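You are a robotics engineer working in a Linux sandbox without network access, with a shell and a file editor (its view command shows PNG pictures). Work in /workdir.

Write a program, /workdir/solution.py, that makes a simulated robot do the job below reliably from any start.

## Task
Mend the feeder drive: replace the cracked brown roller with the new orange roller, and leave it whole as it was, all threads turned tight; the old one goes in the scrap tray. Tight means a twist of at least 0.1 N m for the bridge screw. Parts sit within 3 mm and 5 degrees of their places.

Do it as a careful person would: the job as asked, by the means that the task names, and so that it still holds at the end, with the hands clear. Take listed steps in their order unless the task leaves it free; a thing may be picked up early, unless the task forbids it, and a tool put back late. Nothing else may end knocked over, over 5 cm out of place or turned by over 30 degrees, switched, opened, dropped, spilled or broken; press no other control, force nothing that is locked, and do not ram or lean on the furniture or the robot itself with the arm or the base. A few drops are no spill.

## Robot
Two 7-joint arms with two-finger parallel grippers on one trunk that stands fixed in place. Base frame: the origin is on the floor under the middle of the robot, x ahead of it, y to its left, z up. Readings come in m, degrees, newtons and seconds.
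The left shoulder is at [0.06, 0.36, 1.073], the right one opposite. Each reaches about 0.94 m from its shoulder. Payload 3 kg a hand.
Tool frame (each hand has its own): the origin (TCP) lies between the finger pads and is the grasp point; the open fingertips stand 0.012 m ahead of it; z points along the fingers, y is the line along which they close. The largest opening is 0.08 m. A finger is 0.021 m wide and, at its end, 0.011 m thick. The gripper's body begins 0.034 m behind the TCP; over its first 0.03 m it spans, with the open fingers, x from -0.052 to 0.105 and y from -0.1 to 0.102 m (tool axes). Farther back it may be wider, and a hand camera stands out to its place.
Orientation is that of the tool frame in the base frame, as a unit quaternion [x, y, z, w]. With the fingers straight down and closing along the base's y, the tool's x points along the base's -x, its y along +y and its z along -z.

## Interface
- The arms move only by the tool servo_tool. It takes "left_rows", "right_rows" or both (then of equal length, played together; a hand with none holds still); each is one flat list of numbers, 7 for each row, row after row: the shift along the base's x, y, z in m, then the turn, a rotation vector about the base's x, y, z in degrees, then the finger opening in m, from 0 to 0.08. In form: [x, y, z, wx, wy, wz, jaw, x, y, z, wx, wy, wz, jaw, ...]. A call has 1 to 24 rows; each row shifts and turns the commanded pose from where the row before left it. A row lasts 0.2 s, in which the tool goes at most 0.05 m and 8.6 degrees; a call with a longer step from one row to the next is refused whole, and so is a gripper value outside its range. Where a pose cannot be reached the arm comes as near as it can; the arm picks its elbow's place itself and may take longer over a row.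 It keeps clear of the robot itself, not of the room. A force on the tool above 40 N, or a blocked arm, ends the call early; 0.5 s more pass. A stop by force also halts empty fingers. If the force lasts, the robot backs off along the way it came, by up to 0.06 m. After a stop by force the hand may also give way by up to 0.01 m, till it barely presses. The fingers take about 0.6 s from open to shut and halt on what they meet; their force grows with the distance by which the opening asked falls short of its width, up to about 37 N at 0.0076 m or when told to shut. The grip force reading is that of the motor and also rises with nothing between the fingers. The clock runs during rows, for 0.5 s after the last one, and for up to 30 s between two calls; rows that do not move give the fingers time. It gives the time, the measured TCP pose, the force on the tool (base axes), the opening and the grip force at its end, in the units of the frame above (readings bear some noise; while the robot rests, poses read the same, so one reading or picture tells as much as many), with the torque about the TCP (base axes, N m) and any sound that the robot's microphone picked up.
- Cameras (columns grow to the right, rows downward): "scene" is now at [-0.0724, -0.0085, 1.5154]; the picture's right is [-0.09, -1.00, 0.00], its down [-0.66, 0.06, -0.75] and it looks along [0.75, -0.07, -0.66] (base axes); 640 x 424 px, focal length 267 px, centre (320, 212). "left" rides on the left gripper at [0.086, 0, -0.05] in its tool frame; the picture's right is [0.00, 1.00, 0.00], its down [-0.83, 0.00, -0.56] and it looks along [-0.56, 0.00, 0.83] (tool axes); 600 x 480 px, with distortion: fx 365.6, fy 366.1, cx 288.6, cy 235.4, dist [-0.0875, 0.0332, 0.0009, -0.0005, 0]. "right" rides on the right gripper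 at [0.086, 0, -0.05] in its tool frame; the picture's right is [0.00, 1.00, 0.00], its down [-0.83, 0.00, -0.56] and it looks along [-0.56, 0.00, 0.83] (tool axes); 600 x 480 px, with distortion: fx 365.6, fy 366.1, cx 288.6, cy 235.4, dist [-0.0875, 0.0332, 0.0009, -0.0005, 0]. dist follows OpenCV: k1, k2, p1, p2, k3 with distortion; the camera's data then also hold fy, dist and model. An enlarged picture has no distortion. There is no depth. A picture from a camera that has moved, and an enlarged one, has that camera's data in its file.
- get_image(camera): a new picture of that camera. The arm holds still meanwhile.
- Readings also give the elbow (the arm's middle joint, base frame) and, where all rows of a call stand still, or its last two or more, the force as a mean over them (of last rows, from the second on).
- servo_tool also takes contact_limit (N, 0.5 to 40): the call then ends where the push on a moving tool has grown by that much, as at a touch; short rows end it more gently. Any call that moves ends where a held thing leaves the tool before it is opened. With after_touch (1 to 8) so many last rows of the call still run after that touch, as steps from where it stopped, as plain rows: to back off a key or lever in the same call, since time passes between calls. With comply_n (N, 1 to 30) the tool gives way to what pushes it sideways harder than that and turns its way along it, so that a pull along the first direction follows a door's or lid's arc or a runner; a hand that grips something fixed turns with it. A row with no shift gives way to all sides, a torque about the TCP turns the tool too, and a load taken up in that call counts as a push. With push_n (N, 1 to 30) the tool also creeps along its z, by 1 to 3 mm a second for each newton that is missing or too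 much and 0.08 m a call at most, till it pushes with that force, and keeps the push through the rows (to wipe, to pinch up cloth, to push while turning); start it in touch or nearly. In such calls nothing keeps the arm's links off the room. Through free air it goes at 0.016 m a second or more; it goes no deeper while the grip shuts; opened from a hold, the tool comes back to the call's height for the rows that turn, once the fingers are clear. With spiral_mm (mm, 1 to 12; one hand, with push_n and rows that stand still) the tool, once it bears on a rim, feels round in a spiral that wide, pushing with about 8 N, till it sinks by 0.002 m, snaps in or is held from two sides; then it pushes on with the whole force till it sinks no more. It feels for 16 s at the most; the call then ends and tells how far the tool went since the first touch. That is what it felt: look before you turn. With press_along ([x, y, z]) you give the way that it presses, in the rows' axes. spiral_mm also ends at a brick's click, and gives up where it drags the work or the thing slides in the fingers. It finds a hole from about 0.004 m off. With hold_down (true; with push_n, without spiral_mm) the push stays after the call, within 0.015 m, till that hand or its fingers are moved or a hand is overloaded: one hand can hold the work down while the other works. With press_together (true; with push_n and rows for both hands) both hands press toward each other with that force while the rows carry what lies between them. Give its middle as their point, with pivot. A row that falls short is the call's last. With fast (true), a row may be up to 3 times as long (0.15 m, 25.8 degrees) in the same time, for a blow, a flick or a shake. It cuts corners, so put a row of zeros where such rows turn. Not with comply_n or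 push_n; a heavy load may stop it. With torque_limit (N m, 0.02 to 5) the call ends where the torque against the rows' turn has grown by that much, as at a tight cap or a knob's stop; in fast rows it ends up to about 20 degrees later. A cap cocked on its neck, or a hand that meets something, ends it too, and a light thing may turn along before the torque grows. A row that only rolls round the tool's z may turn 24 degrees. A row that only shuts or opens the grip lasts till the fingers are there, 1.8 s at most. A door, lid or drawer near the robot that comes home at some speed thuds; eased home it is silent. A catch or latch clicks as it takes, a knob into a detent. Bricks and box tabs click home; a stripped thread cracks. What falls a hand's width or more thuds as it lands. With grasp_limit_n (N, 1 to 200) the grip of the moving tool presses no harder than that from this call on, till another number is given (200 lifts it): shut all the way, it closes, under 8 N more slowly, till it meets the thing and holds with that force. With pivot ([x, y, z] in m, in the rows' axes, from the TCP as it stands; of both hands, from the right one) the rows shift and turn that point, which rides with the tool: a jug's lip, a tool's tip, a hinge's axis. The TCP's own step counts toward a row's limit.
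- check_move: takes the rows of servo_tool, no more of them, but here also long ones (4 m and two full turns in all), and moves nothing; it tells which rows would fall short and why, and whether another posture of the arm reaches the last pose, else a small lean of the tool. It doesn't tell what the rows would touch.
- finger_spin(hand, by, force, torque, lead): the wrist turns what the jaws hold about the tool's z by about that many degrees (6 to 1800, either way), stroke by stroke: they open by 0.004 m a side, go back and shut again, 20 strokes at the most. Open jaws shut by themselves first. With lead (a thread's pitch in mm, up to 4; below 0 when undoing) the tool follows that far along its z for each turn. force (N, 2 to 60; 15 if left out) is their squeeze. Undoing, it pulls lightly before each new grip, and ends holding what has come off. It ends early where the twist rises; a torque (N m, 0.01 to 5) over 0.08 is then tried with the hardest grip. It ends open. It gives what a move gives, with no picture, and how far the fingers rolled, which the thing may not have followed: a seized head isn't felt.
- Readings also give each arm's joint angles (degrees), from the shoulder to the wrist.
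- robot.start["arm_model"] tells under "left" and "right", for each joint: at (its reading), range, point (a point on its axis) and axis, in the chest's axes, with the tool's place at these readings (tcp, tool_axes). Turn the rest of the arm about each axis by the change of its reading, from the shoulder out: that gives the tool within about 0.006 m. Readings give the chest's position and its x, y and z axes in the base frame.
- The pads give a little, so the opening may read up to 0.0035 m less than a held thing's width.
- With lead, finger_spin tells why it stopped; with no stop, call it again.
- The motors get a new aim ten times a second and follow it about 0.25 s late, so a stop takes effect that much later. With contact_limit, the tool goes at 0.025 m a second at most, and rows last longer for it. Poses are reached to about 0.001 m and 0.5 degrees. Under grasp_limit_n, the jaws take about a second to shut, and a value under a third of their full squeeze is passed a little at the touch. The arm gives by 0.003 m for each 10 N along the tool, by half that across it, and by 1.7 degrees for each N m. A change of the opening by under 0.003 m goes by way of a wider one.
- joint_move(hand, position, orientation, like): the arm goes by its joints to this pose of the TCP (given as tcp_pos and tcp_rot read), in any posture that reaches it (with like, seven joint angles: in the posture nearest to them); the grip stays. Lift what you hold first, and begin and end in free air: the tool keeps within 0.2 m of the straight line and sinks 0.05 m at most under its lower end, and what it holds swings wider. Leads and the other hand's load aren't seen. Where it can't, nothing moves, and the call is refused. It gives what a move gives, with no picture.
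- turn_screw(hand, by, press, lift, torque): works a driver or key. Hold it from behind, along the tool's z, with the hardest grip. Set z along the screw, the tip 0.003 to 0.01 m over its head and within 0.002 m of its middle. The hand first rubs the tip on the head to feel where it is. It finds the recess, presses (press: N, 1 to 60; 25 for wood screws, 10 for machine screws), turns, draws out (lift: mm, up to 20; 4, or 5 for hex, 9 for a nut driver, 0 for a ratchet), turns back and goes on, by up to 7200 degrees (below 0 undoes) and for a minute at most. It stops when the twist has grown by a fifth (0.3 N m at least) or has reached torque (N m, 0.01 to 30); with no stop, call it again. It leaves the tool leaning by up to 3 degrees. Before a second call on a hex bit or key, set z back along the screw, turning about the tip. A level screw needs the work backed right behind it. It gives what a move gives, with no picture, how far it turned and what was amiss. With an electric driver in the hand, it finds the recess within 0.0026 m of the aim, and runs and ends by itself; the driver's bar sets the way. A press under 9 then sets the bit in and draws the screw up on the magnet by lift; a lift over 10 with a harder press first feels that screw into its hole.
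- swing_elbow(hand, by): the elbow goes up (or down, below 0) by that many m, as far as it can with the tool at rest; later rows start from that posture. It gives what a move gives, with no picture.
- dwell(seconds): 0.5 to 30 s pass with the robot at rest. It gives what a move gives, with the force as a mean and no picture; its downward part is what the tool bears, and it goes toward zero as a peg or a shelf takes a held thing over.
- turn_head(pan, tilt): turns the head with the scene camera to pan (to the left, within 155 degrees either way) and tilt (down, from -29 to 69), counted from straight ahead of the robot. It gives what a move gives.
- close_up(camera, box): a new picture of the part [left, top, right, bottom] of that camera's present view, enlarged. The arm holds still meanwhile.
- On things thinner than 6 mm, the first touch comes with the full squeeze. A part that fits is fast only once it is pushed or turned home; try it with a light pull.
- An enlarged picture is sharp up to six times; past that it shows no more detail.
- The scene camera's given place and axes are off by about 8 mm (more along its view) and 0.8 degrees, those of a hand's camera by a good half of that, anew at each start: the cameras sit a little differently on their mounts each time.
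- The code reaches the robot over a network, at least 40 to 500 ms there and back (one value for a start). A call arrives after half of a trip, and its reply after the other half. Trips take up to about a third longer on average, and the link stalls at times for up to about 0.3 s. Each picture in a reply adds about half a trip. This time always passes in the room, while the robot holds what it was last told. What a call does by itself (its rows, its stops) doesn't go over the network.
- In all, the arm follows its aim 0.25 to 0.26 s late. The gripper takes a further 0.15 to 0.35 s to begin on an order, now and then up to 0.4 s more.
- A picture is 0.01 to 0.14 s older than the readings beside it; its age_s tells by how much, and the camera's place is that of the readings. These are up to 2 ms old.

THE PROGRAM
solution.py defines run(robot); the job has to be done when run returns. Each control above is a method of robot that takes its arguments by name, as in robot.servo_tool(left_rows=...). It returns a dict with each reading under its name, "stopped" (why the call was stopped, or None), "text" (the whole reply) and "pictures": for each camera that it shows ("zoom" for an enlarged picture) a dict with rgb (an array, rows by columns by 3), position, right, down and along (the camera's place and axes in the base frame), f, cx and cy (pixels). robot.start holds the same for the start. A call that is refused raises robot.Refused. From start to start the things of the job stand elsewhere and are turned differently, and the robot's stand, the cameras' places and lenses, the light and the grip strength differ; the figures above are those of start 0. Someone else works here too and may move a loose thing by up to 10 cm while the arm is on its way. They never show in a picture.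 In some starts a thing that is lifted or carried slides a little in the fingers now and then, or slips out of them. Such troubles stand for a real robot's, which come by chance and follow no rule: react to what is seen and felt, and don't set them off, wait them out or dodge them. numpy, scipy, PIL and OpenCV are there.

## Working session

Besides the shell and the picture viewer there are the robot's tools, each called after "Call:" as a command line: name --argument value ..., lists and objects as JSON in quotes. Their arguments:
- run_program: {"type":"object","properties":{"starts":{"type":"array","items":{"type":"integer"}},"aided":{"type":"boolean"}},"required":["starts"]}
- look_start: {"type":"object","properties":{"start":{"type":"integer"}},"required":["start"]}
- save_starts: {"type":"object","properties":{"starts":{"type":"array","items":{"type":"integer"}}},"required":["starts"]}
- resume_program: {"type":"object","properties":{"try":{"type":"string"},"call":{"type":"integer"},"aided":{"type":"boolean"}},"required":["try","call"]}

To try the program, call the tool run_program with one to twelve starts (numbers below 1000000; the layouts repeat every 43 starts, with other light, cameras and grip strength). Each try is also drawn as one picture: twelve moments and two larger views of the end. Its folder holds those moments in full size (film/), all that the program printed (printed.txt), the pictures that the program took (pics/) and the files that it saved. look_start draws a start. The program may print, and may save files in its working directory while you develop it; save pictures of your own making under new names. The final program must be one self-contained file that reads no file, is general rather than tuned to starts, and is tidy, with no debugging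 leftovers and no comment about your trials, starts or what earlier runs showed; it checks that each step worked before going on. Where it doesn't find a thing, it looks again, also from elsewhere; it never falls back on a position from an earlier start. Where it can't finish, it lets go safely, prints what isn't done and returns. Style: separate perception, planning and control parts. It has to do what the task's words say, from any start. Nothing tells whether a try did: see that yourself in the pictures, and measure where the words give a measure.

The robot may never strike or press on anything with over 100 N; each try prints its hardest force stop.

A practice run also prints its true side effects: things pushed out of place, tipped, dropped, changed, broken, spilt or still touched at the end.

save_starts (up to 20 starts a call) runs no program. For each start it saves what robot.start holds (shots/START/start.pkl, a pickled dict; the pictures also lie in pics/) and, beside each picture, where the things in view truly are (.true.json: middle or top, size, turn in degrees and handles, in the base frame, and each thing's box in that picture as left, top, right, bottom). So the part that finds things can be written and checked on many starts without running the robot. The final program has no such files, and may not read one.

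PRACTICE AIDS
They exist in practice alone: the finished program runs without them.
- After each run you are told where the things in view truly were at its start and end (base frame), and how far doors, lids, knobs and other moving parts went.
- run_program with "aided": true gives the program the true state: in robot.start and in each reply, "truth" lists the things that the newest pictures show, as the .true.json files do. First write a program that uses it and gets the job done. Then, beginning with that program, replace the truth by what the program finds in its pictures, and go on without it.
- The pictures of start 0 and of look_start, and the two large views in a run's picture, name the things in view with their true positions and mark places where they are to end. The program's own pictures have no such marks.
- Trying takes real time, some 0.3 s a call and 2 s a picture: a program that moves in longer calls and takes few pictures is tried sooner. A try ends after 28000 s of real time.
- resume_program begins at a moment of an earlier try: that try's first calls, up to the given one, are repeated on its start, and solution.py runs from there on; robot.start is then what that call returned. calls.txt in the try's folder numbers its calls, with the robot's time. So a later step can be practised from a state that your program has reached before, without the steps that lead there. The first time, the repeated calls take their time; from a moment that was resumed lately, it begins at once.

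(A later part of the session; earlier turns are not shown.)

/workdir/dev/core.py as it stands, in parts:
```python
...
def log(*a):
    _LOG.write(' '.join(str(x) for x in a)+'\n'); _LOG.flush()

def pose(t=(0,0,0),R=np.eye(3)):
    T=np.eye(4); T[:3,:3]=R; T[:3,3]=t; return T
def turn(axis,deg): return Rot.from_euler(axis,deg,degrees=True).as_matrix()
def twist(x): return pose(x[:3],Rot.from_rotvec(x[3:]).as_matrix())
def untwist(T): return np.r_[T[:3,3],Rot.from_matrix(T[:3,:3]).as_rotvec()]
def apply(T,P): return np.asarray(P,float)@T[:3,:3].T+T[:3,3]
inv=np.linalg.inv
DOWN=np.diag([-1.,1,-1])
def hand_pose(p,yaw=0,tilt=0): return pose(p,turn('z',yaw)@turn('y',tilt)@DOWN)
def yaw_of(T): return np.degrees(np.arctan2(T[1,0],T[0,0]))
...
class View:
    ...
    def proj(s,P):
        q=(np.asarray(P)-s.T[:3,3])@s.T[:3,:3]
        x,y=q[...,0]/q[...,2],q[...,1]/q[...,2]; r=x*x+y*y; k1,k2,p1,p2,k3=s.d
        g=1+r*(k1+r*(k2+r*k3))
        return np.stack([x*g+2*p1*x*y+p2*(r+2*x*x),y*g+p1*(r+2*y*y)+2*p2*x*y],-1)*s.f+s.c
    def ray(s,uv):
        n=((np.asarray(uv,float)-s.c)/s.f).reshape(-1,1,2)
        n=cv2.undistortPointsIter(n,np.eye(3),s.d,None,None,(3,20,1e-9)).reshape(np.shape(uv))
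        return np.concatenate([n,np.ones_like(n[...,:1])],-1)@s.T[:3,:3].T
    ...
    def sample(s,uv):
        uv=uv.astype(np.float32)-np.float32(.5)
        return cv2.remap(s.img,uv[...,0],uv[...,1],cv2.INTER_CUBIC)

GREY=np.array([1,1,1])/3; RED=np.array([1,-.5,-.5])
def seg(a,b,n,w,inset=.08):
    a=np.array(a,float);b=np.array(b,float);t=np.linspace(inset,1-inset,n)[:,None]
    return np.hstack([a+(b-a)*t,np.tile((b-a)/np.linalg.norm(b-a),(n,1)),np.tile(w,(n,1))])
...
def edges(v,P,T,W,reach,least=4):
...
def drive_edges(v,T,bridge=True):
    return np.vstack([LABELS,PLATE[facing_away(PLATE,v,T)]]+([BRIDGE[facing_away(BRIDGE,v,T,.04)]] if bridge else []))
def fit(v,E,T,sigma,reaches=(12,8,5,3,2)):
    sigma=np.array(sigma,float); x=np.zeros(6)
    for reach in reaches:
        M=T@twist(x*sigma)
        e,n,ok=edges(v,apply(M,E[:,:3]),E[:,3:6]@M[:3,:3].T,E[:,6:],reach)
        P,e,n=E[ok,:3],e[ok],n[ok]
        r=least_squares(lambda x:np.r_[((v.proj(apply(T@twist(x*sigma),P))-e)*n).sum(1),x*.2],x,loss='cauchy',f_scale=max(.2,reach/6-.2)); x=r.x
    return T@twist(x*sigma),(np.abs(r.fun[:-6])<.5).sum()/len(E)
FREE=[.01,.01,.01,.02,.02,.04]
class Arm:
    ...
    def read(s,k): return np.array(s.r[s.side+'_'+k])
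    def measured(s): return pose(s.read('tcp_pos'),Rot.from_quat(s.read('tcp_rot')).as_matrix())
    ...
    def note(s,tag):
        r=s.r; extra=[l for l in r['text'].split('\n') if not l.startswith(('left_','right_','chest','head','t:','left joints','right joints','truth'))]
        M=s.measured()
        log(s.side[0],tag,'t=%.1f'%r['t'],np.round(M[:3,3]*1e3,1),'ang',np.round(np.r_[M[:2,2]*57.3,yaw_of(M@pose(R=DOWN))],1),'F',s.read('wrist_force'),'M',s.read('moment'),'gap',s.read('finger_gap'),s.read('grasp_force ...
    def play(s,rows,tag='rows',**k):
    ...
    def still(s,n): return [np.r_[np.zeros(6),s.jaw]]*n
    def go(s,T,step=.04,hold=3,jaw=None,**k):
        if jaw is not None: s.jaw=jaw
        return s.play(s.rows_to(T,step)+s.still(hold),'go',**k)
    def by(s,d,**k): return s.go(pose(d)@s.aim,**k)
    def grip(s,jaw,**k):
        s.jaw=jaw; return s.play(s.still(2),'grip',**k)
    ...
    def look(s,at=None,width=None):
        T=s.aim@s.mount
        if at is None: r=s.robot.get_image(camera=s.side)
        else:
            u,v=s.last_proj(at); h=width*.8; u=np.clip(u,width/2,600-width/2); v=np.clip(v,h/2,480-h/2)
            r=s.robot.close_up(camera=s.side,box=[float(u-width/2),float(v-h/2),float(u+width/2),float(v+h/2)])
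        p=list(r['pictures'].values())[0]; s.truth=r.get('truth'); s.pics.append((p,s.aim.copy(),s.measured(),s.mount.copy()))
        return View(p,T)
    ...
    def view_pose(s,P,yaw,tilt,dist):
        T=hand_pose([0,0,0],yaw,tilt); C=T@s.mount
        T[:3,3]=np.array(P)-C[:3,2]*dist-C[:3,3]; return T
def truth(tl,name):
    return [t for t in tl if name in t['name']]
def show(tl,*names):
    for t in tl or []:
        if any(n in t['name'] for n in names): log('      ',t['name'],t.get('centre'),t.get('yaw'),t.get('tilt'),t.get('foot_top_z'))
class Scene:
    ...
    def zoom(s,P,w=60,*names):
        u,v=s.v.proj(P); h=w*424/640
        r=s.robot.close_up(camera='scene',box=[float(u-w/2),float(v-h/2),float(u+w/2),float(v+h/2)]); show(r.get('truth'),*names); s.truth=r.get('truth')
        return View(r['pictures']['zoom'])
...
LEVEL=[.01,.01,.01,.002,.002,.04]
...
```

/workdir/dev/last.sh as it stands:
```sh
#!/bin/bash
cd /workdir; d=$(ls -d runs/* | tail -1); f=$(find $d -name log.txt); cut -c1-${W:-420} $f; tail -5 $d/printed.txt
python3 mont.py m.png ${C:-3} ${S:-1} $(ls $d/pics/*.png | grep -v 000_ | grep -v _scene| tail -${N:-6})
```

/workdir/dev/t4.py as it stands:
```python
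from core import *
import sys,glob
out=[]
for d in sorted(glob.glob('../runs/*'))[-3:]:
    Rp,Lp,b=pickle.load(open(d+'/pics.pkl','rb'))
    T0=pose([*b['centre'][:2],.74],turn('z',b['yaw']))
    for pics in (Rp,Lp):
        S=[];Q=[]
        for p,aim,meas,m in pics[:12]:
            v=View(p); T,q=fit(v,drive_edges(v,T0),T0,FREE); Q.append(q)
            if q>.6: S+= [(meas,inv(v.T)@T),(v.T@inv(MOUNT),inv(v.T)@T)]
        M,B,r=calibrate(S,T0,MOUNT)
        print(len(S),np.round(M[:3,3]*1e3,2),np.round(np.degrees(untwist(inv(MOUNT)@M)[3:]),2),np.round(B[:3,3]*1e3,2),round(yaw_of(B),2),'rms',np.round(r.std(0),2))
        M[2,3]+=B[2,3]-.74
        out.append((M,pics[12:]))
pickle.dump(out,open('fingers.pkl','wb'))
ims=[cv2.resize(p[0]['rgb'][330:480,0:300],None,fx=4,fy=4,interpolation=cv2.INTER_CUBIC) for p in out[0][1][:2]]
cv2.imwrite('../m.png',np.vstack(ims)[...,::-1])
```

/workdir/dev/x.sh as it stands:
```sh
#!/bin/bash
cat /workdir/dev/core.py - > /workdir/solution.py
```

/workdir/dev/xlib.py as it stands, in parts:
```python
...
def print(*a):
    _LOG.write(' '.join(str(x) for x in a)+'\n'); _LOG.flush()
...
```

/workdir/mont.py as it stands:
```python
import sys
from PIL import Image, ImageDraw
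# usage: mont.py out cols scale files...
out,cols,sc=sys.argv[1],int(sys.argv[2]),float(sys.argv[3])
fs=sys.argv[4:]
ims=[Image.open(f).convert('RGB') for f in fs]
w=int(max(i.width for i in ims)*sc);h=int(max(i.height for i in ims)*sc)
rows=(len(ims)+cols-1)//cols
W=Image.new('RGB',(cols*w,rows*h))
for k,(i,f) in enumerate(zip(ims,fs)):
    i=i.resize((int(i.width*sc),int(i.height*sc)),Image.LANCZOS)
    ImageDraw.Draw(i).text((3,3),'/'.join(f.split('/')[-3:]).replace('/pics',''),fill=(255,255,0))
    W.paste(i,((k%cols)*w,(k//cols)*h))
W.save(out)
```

View /workdir/m.png

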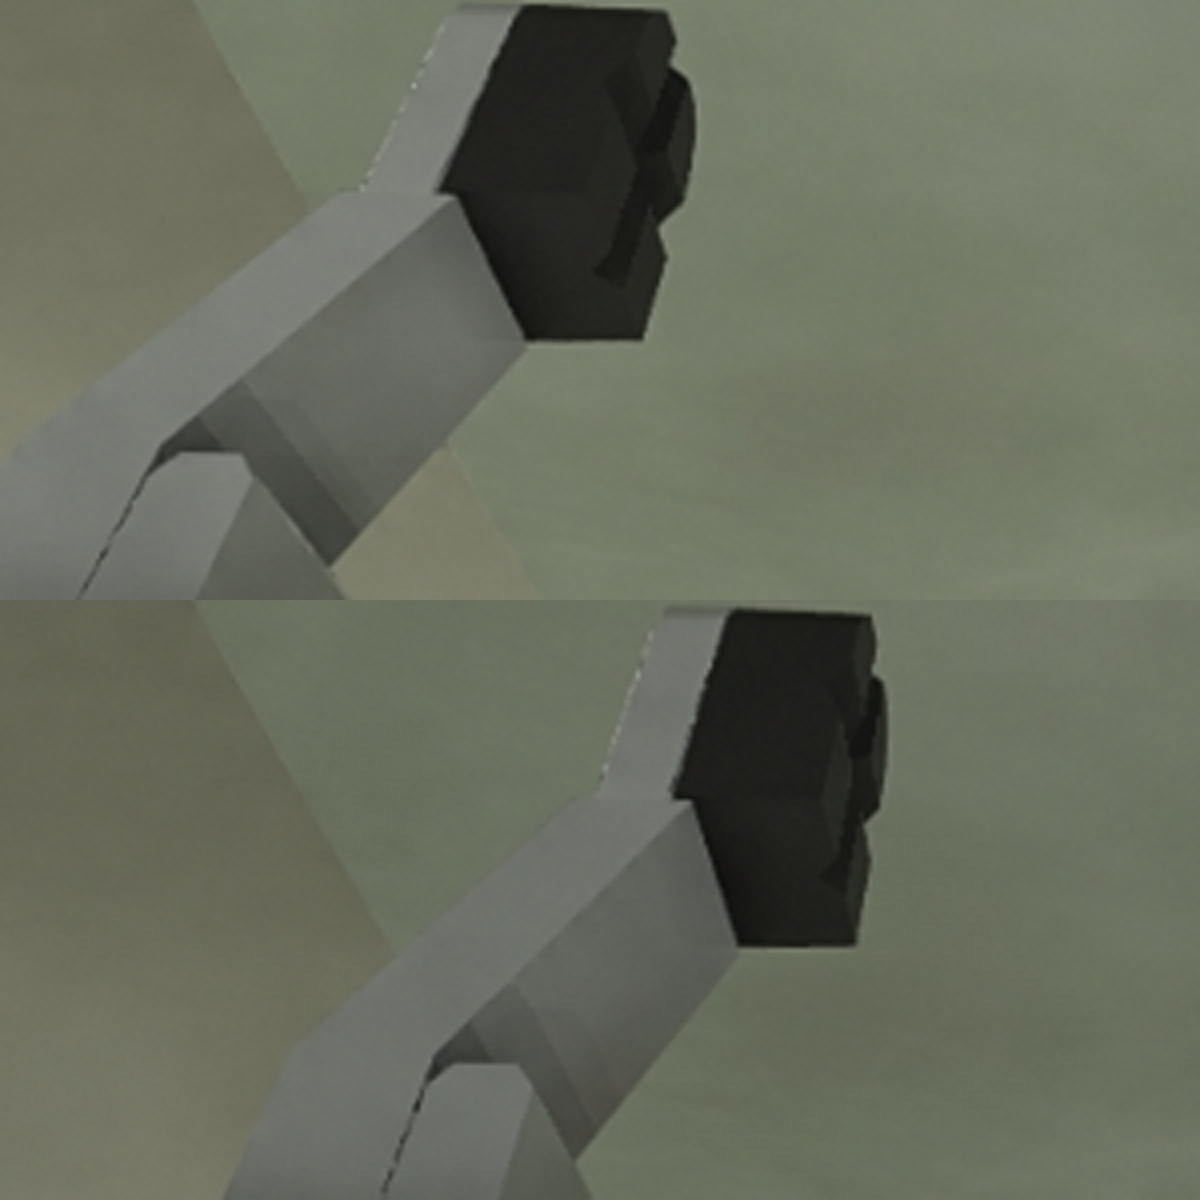

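```bash
cd /workdir/dev; cat > t5.py <<'EOF'
from core import *
D=pickle.load(open('fingers.pkl','rb'))
def pads(m,gap):
    a,z1,z2,s1,s2,s3,a2=m; out=[]
    for sg in(1,-1):
        y=lambda s:sg*(gap/2+s)
        L=[((a,y(.002),z1),(a,y(s1-.001),z1),5),((a,y(s1),z1),(a2,y(s2),z2),10),((a2,y(s3),z2),(-a2,y(s3),z2),8),((-a2,y(s3-.001),z2),(-a2,y(.003),z2),5)]
        for p,q,n in L: out.append(seg(p,q,n,-GREY,.12) if sg<0 else seg(q,p,n,-GREY,.12))
    return np.vstack(out)
m=np.array([.0105,.012,-.012,.009,.010,.009,.0105])
Ms=[d[0].copy() for d in D]
v=View(D[0][1][0][0],Ms[0]); print(v.proj(pads(m,.08)[[28,32,33,42,43,50,51,55],:3]))
X=np.zeros((len(D),6))
for reach in(12,8,5,3,2,2):
    O=[]
    for k,(M,pics) in enumerate(D):
        for p in pics:
            v=View(p[0],M@twist(X[k])); E=pads(m,float(p[4])); O.append((k,v,float(p[4]))+edges(v,E[:,:3],E[:,3:6],E[:,6:],reach))
    def res(x):
        r=[]
        for k,v,g,e,n,ok in O:
            v.T=D[k][0]@twist(x[7+6*k:13+6*k]); r.append(((v.proj(pads(x[:7],g)[:,:3])-e)*n).sum(1)[ok])
        return np.r_[np.concatenate(r),(x[7:].reshape(-1,6)/[.002,.002,.002,.002,.004,.004]).ravel()*.2]
    r=least_squares(res,np.r_[m,X.ravel()],loss='cauchy',f_scale=max(.2,reach/4-.3),x_scale=.001); m=r.x[:7]; X=r.x[7:].reshape(-1,6)
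    print(reach,np.round(m*1e3,2),np.median(np.abs(r.fun)),len(r.fun))
for k in range(len(D)):
    M=D[k][0]@twist(X[k]); print(np.round(D[k][0][:3,3]*1e3,2),np.round((M[:3,3]-D[k][0][:3,3])*1e3,2),np.round(Rot.from_matrix(M[:3,:3]@D[k][0][:3,:3].T).as_rotvec(degrees=True),2),[float(p[4]) for p in D[k][1]])
EOF
python3 t5.py; sed -i 's/^        M\[2,3\]+=/        print(np.round(r[::2,:3].T,1)); M[2,3]+=/; /^ims/d; /^cv2/d' t4.py; python3 t4.py | sed -n '9,12p;17,20p'
```

```text
[[151.5812 327.479 ]
 [135.7571 327.1906]
 [125.7691 335.0501]
 [ 95.4591 395.0339]
 [ 97.3532 412.3578]
 [116.4967 445.1883]
 [125.0914 449.9535]
 [139.1634 450.3984]]
12 [  1.19  11.37 -20.65   9.47   9.83   0.88   1.85] 0.23836397936199996 552
8 [ -0.74  10.81 -24.03   9.49   9.25  -1.6   -0.32] 0.16470765891494207 465
5 [  9.01  11.33 -15.17   9.34   9.8  -78.24   8.94] 0.14550649378557637 397
3 [  9.13  11.22 -16.26   9.35   9.54 -77.21   8.92] 0.1189258984964146 466
2 [  9.03  11.32 -16.63   9.39   9.34 -76.81   9.2 ] 0.10411505040634231 460
2 [  9.03  11.34 -17.19   9.39   9.33 -76.28   9.3 ] 0.10739934841524776 464
[ 88.87  -4.05 -56.65] [ 0.03 -0.62 -0.35] [-0.12  0.02 -0.22] [0.08, 0.0501, 0.0199]
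[ 80.42   0.5  -42.58] [-1.2   1.4   1.06] [ 0.21 -0.01  0.  ] [0.0802, 0.0501, 0.0202]
[ 83.77   3.18 -44.5 ] [ 0.04 -0.27 -0.73] [ 0.12 -0.02 -0.13] [0.0798, 0.0502, 0.0197]
[ 91.65  -1.5  -55.72] [0.14 0.26 0.78] [ 0.08 -0.03  0.04] [0.0799, 0.05, 0.0201]
[ 92.18   0.56 -53.61] [ 0.55 -1.34 -0.68] [-0.01  0.   -0.51] [0.0802, 0.0502, 0.0201]
[ 84.27  -5.69 -46.25] [0.22 0.44 0.28] [0.19 0.03 0.03] [0.0801, 0.0501, 0.02]
18 [ 83.77   3.18 -47.53] [ 0.21 -0.15  0.35] [646.2   28.93 743.03] -78.58 rms [0.55 0.56 1.32 0.11 0.08 0.06]
[[ 0.5  1.1 -0.9 -0.2  0.7  0.3 -0.2  0.4 -0.7]
 [-0.   0.2 -0.6 -0.5 -0.4  0.5  0.3  0.1  1. ]
 [-1.6 -1.6 -0.2 -1.1 -1.1 -1.4 -1.9 -1.1 -1.2]]
20 [ 92.18   0.56 -56.18] [ 0.47 -0.12  0.8 ] [676.25 -25.67 742.57] -68.74 rms [0.61 0.83 1.32 0.11 0.08 0.05]
[[-0.3  0.9  0.9  0.1  0.8  0.8  0.1 -0.2  0.2 -0.1]
 [-0.3  1.2  1.4  1.2  0.4  0.2 -0.4 -1.1  1.5  0.4]
 [-1.7 -1.7 -0.8 -1.1 -1.2 -1.9 -0.6 -0.8 -0.7 -1.9]]
```

```bash
cd /workdir/dev; sed -i 's/if q>.6: S+= .*/if q>.7: S+= [(meas,inv(v.T)@T)]/; s/print(np.round(r\[::2,:3\].T,1)); //' t4.py; python3 t4.py; python3 - <<'EOF'
from core import *
D=pickle.load(open('fingers.pkl','rb'))
v=View(D[0][1][0][0],D[0][0])
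for a,b in [((129.5,331.5),(182.5,332.3)),((110,377.5),(168.5,379.3)),((132,415.3),(184.5,416.5)),((114,378.5),(173,380))]:
    r=least_squares(lambda P:np.r_[v.proj(P)-a,v.proj(P+[0,.015,0])-b],[0,-.05,0],x_scale=.001); print(r.x*1e3,r.fun)
EOF
```

```text
9 [ 88.91  -3.96 -60.43] [-0.19 -0.1  -0.32] [670.4  -70.02 742.68] -85.14 rms [0.54 0.53 0.64 0.13 0.08 0.11]
8 [ 78.66   1.17 -41.41] [-0.42  0.38  0.05] [670.43 -70.24 739.72] -84.82 rms [0.41 0.42 0.51 0.1  0.08 0.06]
9 [ 83.92   3.16 -47.19] [ 0.19 -0.19  0.39] [646.3   28.78 741.48] -78.62 rms [0.64 0.4  0.44 0.11 0.09 0.05]
8 [ 91.55  -1.45 -56.74] [-0.05  0.35 -0.2 ] [646.34  28.79 740.87] -78.01 rms [0.49 0.66 0.62 0.11 0.09 0.05]
9 [ 92.12   0.36 -56.63] [ 0.41 -0.05  0.64] [676.84 -25.69 741.86] -68.57 rms [0.41 0.83 0.53 0.12 0.08 0.07]
7 [ 84.26  -5.52 -48.98] [-0.39 -0.18  0.45] [676.42 -25.93 743.3 ] -68.17 rms [0.55 0.37 0.5  0.1  0.09 0.06]
[ 10.4015 -48.28     9.3394] [ 0.003  -0.134  -0.0024  0.1331]
[  8.8486 -48.8427  -4.3923] [-0.0026  0.0858  0.0021 -0.0852]
[ -9.3734 -47.9829  -4.0906] [ 0.0051 -0.1589 -0.004   0.1584]
[  9.2255 -47.5166  -4.8509] [ 0.0018 -0.0605 -0.0014  0.0601]
```

```bash
cd /workdir/dev; sed -i 's/^m=np.array(\[.0105.*/m=np.array([.0095,.009,-.0045,.0085,.0088,.008,.0093])/; s/for reach in(12,8,5,3,2,2)/for reach in(8,5,3,2,2)/; /^v=View(D/d' t5.py; python3 t5.py
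```

```text
8 [ 8.3  10.89 -4.75  9.42  9.44  8.01  8.4 ] 0.12734097269804828 1034
5 [ 8.28 10.89 -4.76  9.43  9.43  8.01  8.41] 0.12305596706748514 1035
3 [ 8.28 10.87 -4.77  9.41  9.41  7.99  8.4 ] 0.11523497450521789 1035
2 [ 8.27 10.84 -4.79  9.4   9.39  7.98  8.4 ] 0.10761405828549236 1035
2 [ 8.28 10.84 -4.8   9.4   9.39  7.98  8.4 ] 0.1058677565802926 1035
[ 88.91  -3.96 -57.74] [-0.62 -0.63  0.12] [-0.07 -0.   -0.05] [0.08, 0.0501, 0.0199]
[ 78.66   1.17 -41.69] [-0.13  0.56 -0.21] [ 0.06 -0.01  0.15] [0.0802, 0.0501, 0.0202]
[ 83.92   3.16 -45.7 ] [-0.64 -0.14  0.29] [ 0.17 -0.23 -0.16] [0.0798, 0.0502, 0.0197]
[ 91.55  -1.45 -55.88] [-0.46  0.08  0.34] [-0.03  0.    0.07] [0.0799, 0.05, 0.0201]
[ 92.12   0.36 -54.77] [-0.09 -1.11  0.02] [-0.    0.03 -0.36] [0.0802, 0.0502, 0.0201]
[ 84.26  -5.52 -45.69] [-0.35  0.03 -0.52] [ 0.08 -0.15 -0.06] [0.0801, 0.0501, 0.02]
```

```bash
cd /workdir/dev; cat >> core.py <<'EOF'

def pads(gap):
    a,b,z1,z2,s1,s3=.0086,-.0081,.01084,-.0048,.0094,.008; out=[]
    for sg in(1,-1):
        y=lambda s:sg*(gap/2+s)
        L=[((a,y(.002),z1),(a,y(s1-.001),z1),5),((a,y(s1),z1),(a+.0001,y(s1),z2),10),((a+.0001,y(s3),z2),(b,y(s3),z2),8),((b,y(s3-.001),z2),(b,y(.003),z2),5)]
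        for p,q,n in L: out.append(seg(p,q,n,-GREY,.12) if sg<0 else seg(q,p,n,-GREY,.12))
    return np.vstack(out)
def coarse_shift(v,E,T,reach=32):
    P=apply(T,E[:,:3]); uv=v.proj(P); t=v.proj(P+E[:,3:6]@T[:3,:3].T*1e-4)-uv; t/=np.linalg.norm(t,axis=1,keepdims=True); n=np.stack([-t[:,1],t[:,0]],1)
    g=np.mgrid[-reach:reach+1:1.5,-reach:reach+1:1.5].reshape(2,-1).T
    s=((v.sample(uv[None]+g[:,None]-n*1.5)-v.sample(uv[None]+g[:,None]+n*1.5))*E[:,6:]).sum(2)
    d=g[np.clip(s,-20,20).sum(1).argmax()]
    c=P.mean(0); z=apply(inv(v.T),c)[2]; u=v.proj(c)
    return pose((v.ray(u+d)-v.ray(u))*z)@T
def finger_cal(A,v):
    E=pads(float(A.read('finger_gap'))); T=v.T@inv(A.mount)
    T,q=fit(v,E,coarse_shift(v,E,T),[.005,.005,.005,1e-5,1e-5,.01]); A.mount=inv(T)@v.T; return q
def hand_cal(A,B):
    ups=[]
    for k in range(2):
        A.go(A.view_pose(apply(B,[0,-.01,.02]),yaw_of(B)+90+(k-.5)*30,0,.21)); v=A.look(); E=drive_edges(v,B)
        T,q=fit(v,E,coarse_shift(v,E,B),FREE); ups.append(((inv(v.T)@T)[:3,2],A.measured()[2,:3]))
        Rm=Rot.align_vectors([np.mean([u[1] for u in ups],0)],[A.mount[:3,:3]@np.mean([u[0] for u in ups],0)])[0].as_matrix()
        A.mount[:3,:3]=Rm@A.mount[:3,:3]; C=inv(v.T)@T
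        q2=finger_cal(A,v); T=A.measured()@A.mount@C; B=pose(T[:3,3],turn('z',yaw_of(T)))
        log('cal',round(q,2),round(q2,2),np.round(A.mount[:3,3]*1e3,2),np.round(B[:3,3]*1e3,1),round(yaw_of(B),2))
    return B
def level(T): return pose(T[:3,3],turn('z',yaw_of(T)))
def drive(A,B,bridge=True):
    A.aim[:3,:3]=A.measured()[:3,:3]
    v=A.look(); E=drive_edges(v,B,bridge); T,q=fit(v,E,B,LEVEL,(6,4,2,2)); log('   drive',np.round(T[:3,3]*1e3,2),round(yaw_of(T),2),round(q,2)); return level(T)
def tip_ray(A,guess):
    v=A.look(apply(A.aim,guess),200); g=v.img.mean(2); P=apply(A.aim,guess); k=v.f[0]/apply(inv(v.T),P)[2]*.001
    b=cv2.blur(g,(int(3*k),int(3*k))); d=int(6*k); e=int(5*k)
    resp=np.minimum(np.minimum(np.roll(b,d,1),np.roll(b,-d,1)),np.roll(b,e,0))-b
    y,x=np.unravel_index(resp.argmax(),g.shape)
    m=g[y-d:y+d,x-d:x+d]<b[y,x]+resp[y,x]/2
    w=m.sum(1); top=np.argmax(w>2.5*k); rows=m[top+int(1.5*k):top+int(4*k)]
    uv=np.array([x-d+np.nonzero(rows)[1].mean()+.5,y-d+top-.2*k]); log('   tip px',uv,resp.max(),k)
    return inv(A.aim)[:3,:3]@v.ray(uv)
def measure_tip(A,spot,table):
    A.go(hand_pose([*spot,1.0])); A.go(hand_pose([*spot,table+.19])); ray=tip_ray(A,[0,0,.18])
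    A.play([np.r_[0,0,-.002,0,0,0,0]]*12,'touch',contact_limit=3); depth=A.measured()[2,3]-table
    A.by([0,0,.09]); o=A.mount[:3,3]; tip=o+ray*(depth-o[2])/ray[2]; log('tip',tip*1e3); return tip
def roll(A,tip,deg,step=24,head=0,tail=0,lift=0,**k):
    n=int(np.ceil(abs(deg)/step)); z=A.aim[:3,2]
    rows=[np.r_[0,0,lift,0,0,0,0]]*head+[np.r_[0,0,0,-z*deg/n,0]]*n+A.still(tail)
    A.r=A.robot.servo_tool(right_rows=np.ravel(rows).tolist(),pivot=(A.aim[:3,:3]@tip).tolist(),**k); A.aim=A.measured(); A.note('roll')
def tip_to(A,tip,P,yaw,**k):
    T=hand_pose([0,0,0],yaw); T[:3,3]=P-T[:3,:3]@tip; return A.go(T,**k)
def hyaw(A): return yaw_of(A.aim@pose(R=DOWN))
def undo(A,tip,B,u,S=284):
    tip_to(A,tip,apply(B,[u,0,.085]),0)
    lo=A.read('joint angles')[6]-119+22; tip_to(A,tip,apply(B,[u,0,.085]),lo,hold=0)
    for i in range(7):
        h=.056+min(.004,i*.00075)
        tip_to(A,tip,apply(B,[u,0,h+.003]),lo); B=drive(A,B); tip_to(A,tip,apply(B,[u,0,h+.001]),lo,hold=0)
        roll(A,tip,S,head=4,tail=2,push_n=8); log('   in',np.round(apply(inv(B)@A.aim,tip)*1e3,1)); show(A.r.get('truth'),'screw ')
        roll(A,tip,-S,head=2,lift=.0055)
    tip_to(A,tip,apply(B,[u,0,.085]),0); return B
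EOF
sed -i "s/if any(n in t\['name'\] for n in names)/if any(n in t['name']+' ' for n in names)/" core.py
./x.sh <<'EOF'
def run(robot):
    R=Arm(robot,'right'); L=Arm(robot,'left')
    b=truth(robot.start['truth'],'base')[0]; c=np.array(b['centre']); B=pose([c[0],c[1],.74],turn('z',b['yaw']))
    sd=np.array(truth(robot.start['truth'],'driver')[0]['handles'][0])
    L.go(hand_pose([.45,.42,1.1]))
    R.go(hand_pose([c[0],c[1],.95]))
    B=hand_cal(R,B); table=B[2,3]; log('mount',repr(untwist(R.mount).round(6).tolist()))
    R.go(hand_pose([.65,-.15,1.0]))
    R.go(hand_pose(sd+[0,0,.08])); R.go(hand_pose(sd+[0,0,.021]),step=.02); R.grip(0); home=R.aim.copy(); R.by([0,0,.09],step=.02)
    tip=measure_tip(R,[.65,-.3],table)
    for u in(.07,-.07): B=undo(R,tip,B,u); R.look(apply(B,[u,0,.056]),100); show(R.truth,'screw ')
    R.go(pose([0,0,.09])@home); R.go(pose([0,0,.05])@home,step=.01,contact_limit=6); R.go(home,step=.01,contact_limit=6); R.grip(.08); R.by([0,0,.08])
    R.go(hand_pose([.65,-.1,1.0])); R.go(hand_pose(apply(B,[0,0,.11]),yaw_of(B)+90),jaw=.03); B=drive(R,B)
    R.go(hand_pose(apply(B,[0,0,.0675]),yaw_of(B)+90),step=.02); R.grip(0); R.look()
    for i in range(3): R.by([0,0,.005]); 
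    R.by([0,0,.03]); R.look(); show(R.truth,'screw ','bridge','base')
    Scene(robot).zoom(apply(B,[0,0,.05]),80,'screw ','bridge','base')
EOF
```

```text
(no output)
```

Call:
run_program --starts '[5]' --aided true

```text
start 5: the program crashed; ended at 36 s after 22 calls; force stops 0; side effects: fd driver is still touched; picture: runs/016_start5/film.png
truly, at the start (base frame, m): feeder drive base middle [0.647, 0.029, 0.767], turned -78.0 degrees; tape sprocket middle [0.642, 0.051, 0.772], turned -78.0 degrees; new orange roller middle [0.718, -0.181, 0.749], turned -25.0 degrees; brass spacer middle [0.651, 0.007, 0.781], turned -78.0 degrees; steel bridge middle [0.647, 0.029, 0.797], turned -78.0 degrees; bridge screw middle [0.632, 0.097, 0.789], turned -78.0 degrees; bridge screw middle [0.661, -0.04, 0.789], turned -78.0 degrees; cracked brown roller middle [0.651, 0.007, 0.768], turned -78.0 degrees; scrap top [0.8, 0.25, 0.744], turned -90.0 degrees; scrap tray middle [0.8, 0.25, 0.755], turned -90.0 degrees; cross screwdriver middle [0.782, -0.306, 0.846], turned -107.0 degrees
truly, at the end (base frame, m): feeder drive base middle [0.647, 0.029, 0.767], turned -78.0 degrees; tape sprocket middle [0.642, 0.051, 0.772], turned -78.0 degrees; new orange roller middle [0.718, -0.181, 0.749], turned -25.0 degrees; steel bridge middle [0.647, 0.029, 0.797], turned -78.0 degrees; bridge screw middle [0.632, 0.097, 0.789], turned -78.0 degrees; bridge screw middle [0.661, -0.04, 0.789], turned -78.0 degrees; cracked brown roller middle [0.651, 0.007, 0.768], turned -78.0 degrees; scrap top [0.8, 0.25, 0.744], turned -90.0 degrees; cross screwdriver middle [0.659, -0.044, 0.9], turned -174.0 degrees; leaflet middle [1.012, -0.065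, 0.873], turned -105.0 degrees; scrap tray middle [0.8, 0.25, 0.755], turned -90.0 degrees
Traceback (most recent call last):
  File "solution.py", line 225, in run
    for u in(.07,-.07): B=undo(R,tip,B,u); R.look(apply(B,[u,0,.056]),100); show(R.truth,'screw ')
                          ~~~~^^^^^^^^^^^
  File "solution.py", line 212, in undo
    roll(A,tip,S,head=4,tail=2,push_n=8); log('   in',np.round(apply(inv(B)@A.aim,tip)*1e3,1)); show(A.r.get('truth'),'screw ')
    ~~~~^^^^^^^^^^^^^^^^^^^^^^^^^^^^^^^^
  File "solution.py", line 202, in roll
    A.r=A.robot.servo_tool(right_rows=np.ravel(rows).tolist(),pivot=(A.aim[:3,:3]@tip).tolist(),**k); A.aim=A.measured(); A.note('roll')
        ~~~~~~~~~~~~~~~~~~^^^^^^^^^^^^^^^^^^^^^^^^^^^^^^^^^^^^^^^^^^^^^^^^^^^^^^^^^^^^^^^^^^^^^^^^^^
Refused: row 5 steps farther than a row can; nothing moved
```

```bash
cd /workdir; W=210 dev/last.sh > o.txt; grep -E "^cal|^mount|tip|touch|   in|   drive" o.txt | paste -sd' ' | fold -w 2000; tail -32 o.txt | sed 's/ M \[[^]]*\]//'; d=$(ls -d runs/* | tail -1); python3 mont.py m.png 3 1 $(ls $d/pics/*zoom.png) $(ls $d/pics/*right.png | tail -2)
```

```text
cal 0.91 1.0 [ 83.37   2.67 -45.8 ] [646.9  28.3 740.8] -78.44 cal 0.92 0.96 [ 83.36   2.9  -45.78] [645.8  29.2 739.7] -78.32 mount [0.08336, 0.002903, -0.045779, -0.462917, -0.466632, 1.523792]    tip px [294.2681 219.0879] 77.17357 4.560747881874471 r touch t=26.2 [ 650.4 -299.2  920. ] ang [ 0.  -0.1  0. ] F [-0.3 -0.3  0.1] M [0.01 0.   0.01] gap 0.0284 39.2 stopped in row 7 (right hand): the force on the tool changed by as much as was asked tip [  5.7986  -1.2173 180.3214]    drive [646.78  29.6  740.17] -78.49 0.46
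l go t=2.6 [ 447.9  420.  1099.8] ang [-0.1  0.  -0.1] F [-0.4  0.2  0.5] gap 0.0799 0.1 
r go t=5.5 [647.4  29.7 950.2] ang [ 0.   0.  -0.1] F [-0.2 -0.9 -0.4] gap 0.0798 0.1 
r go t=7.1 [605.6  27.7 885.7] ang [-0.1  0.  -2.9] F [ 0.2 -0.4 -0.3] gap 0.0798 0.0 
cal 0.91 1.0 [ 83.37   2.67 -45.8 ] [646.9  28.3 740.8] -78.44
r go t=9.5 [607.    9.2 888.6] ang [-0.1 -0.  26.7] F [ 0.5 -0.5 -0.3] gap 0.0798 0.0 
cal 0.92 0.96 [ 83.36   2.9  -45.78] [645.8  29.2 739.7] -78.32
mount [0.08336, 0.002903, -0.045779, -0.462917, -0.466632, 1.523792]
r go t=12.0 [ 650.4 -148.8 1000.8] ang [ 0.  -0.1  0. ] F [-0.7  0.9  0.7] gap 0.0798 0.1 
r go t=14.4 [ 783.5 -300.6  982. ] ang [ 0.  -0.1  0. ] F [-0.7  0.7  0. ] gap 0.0798 0.1 
r go t=16.2 [ 784.8 -300.9  924.1] ang [ 0.  -0.1  0. ] F [0.4 0.1 0.7] gap 0.0798 0.1 
r grip t=18.1 [ 784.8 -300.9  924.1] ang [0. 0. 0.] F [-0.9  0.5 -0.2] gap 0.0284 38.6 
r go t=20.4 [ 782.8 -302.2 1015. ] ang [ 0.  -0.1  0. ] F [-0.1  0.4 -0.4] gap 0.0284 38.7 
r go t=22.4 [ 650.5 -300.7 1000.1] ang [ 0.  -0.1  0. ] F [ 0.1  0.3 -1.1] gap 0.0284 39.4 
r go t=24.0 [ 649.5 -300.   930.4] ang [ 0.  -0.1  0. ] F [-0.3 -0.6 -1.1] gap 0.0284 39.0 
   tip px [294.2681 219.0879] 77.17357 4.560747881874471
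r touch t=26.2 [ 650.4 -299.2  920. ] ang [ 0.  -0.1  0. ] F [-0.3 -0.3  0.1] gap 0.0284 39.2 stopped in row 7 (right hand): the force on the tool changed by as much as was asked
r go t=28.0 [ 649.8 -300.  1010.4] ang [ 0.  -0.1  0. ] F [ 0.2  0.  -1.6] gap 0.0284 38.8 
tip [  5.7986  -1.2173 180.3214]
r go t=30.6 [ 667.1  -38.1 1004.5] ang [-0.1  0.3  0.2] F [-0.1  0.7 -1.2] gap 0.0284 39.4 
r go t=33.1 [ 663.2  -44.3 1005.3] ang [  0.2   0.  -65.3] F [-0.3 -0.2 -1.1] gap 0.0284 38.7 
r go t=34.5 [663.9 -45.4 979.2] ang [  0.2   0.1 -65.7] F [ 0.1 -0.1 -0.8] gap 0.0284 38.7 
   drive [646.78  29.6  740.17] -78.49 0.46
r go t=35.5 [664.7 -44.3 977.8] ang [ -0.2   0.1 -65.1] F [0.7 0.  0.1] gap 0.0284 39.0 
    return self._answer()
           ~~~~~~~~~~~~^^
Refused: row 5 steps farther than a row can; nothing moved
```

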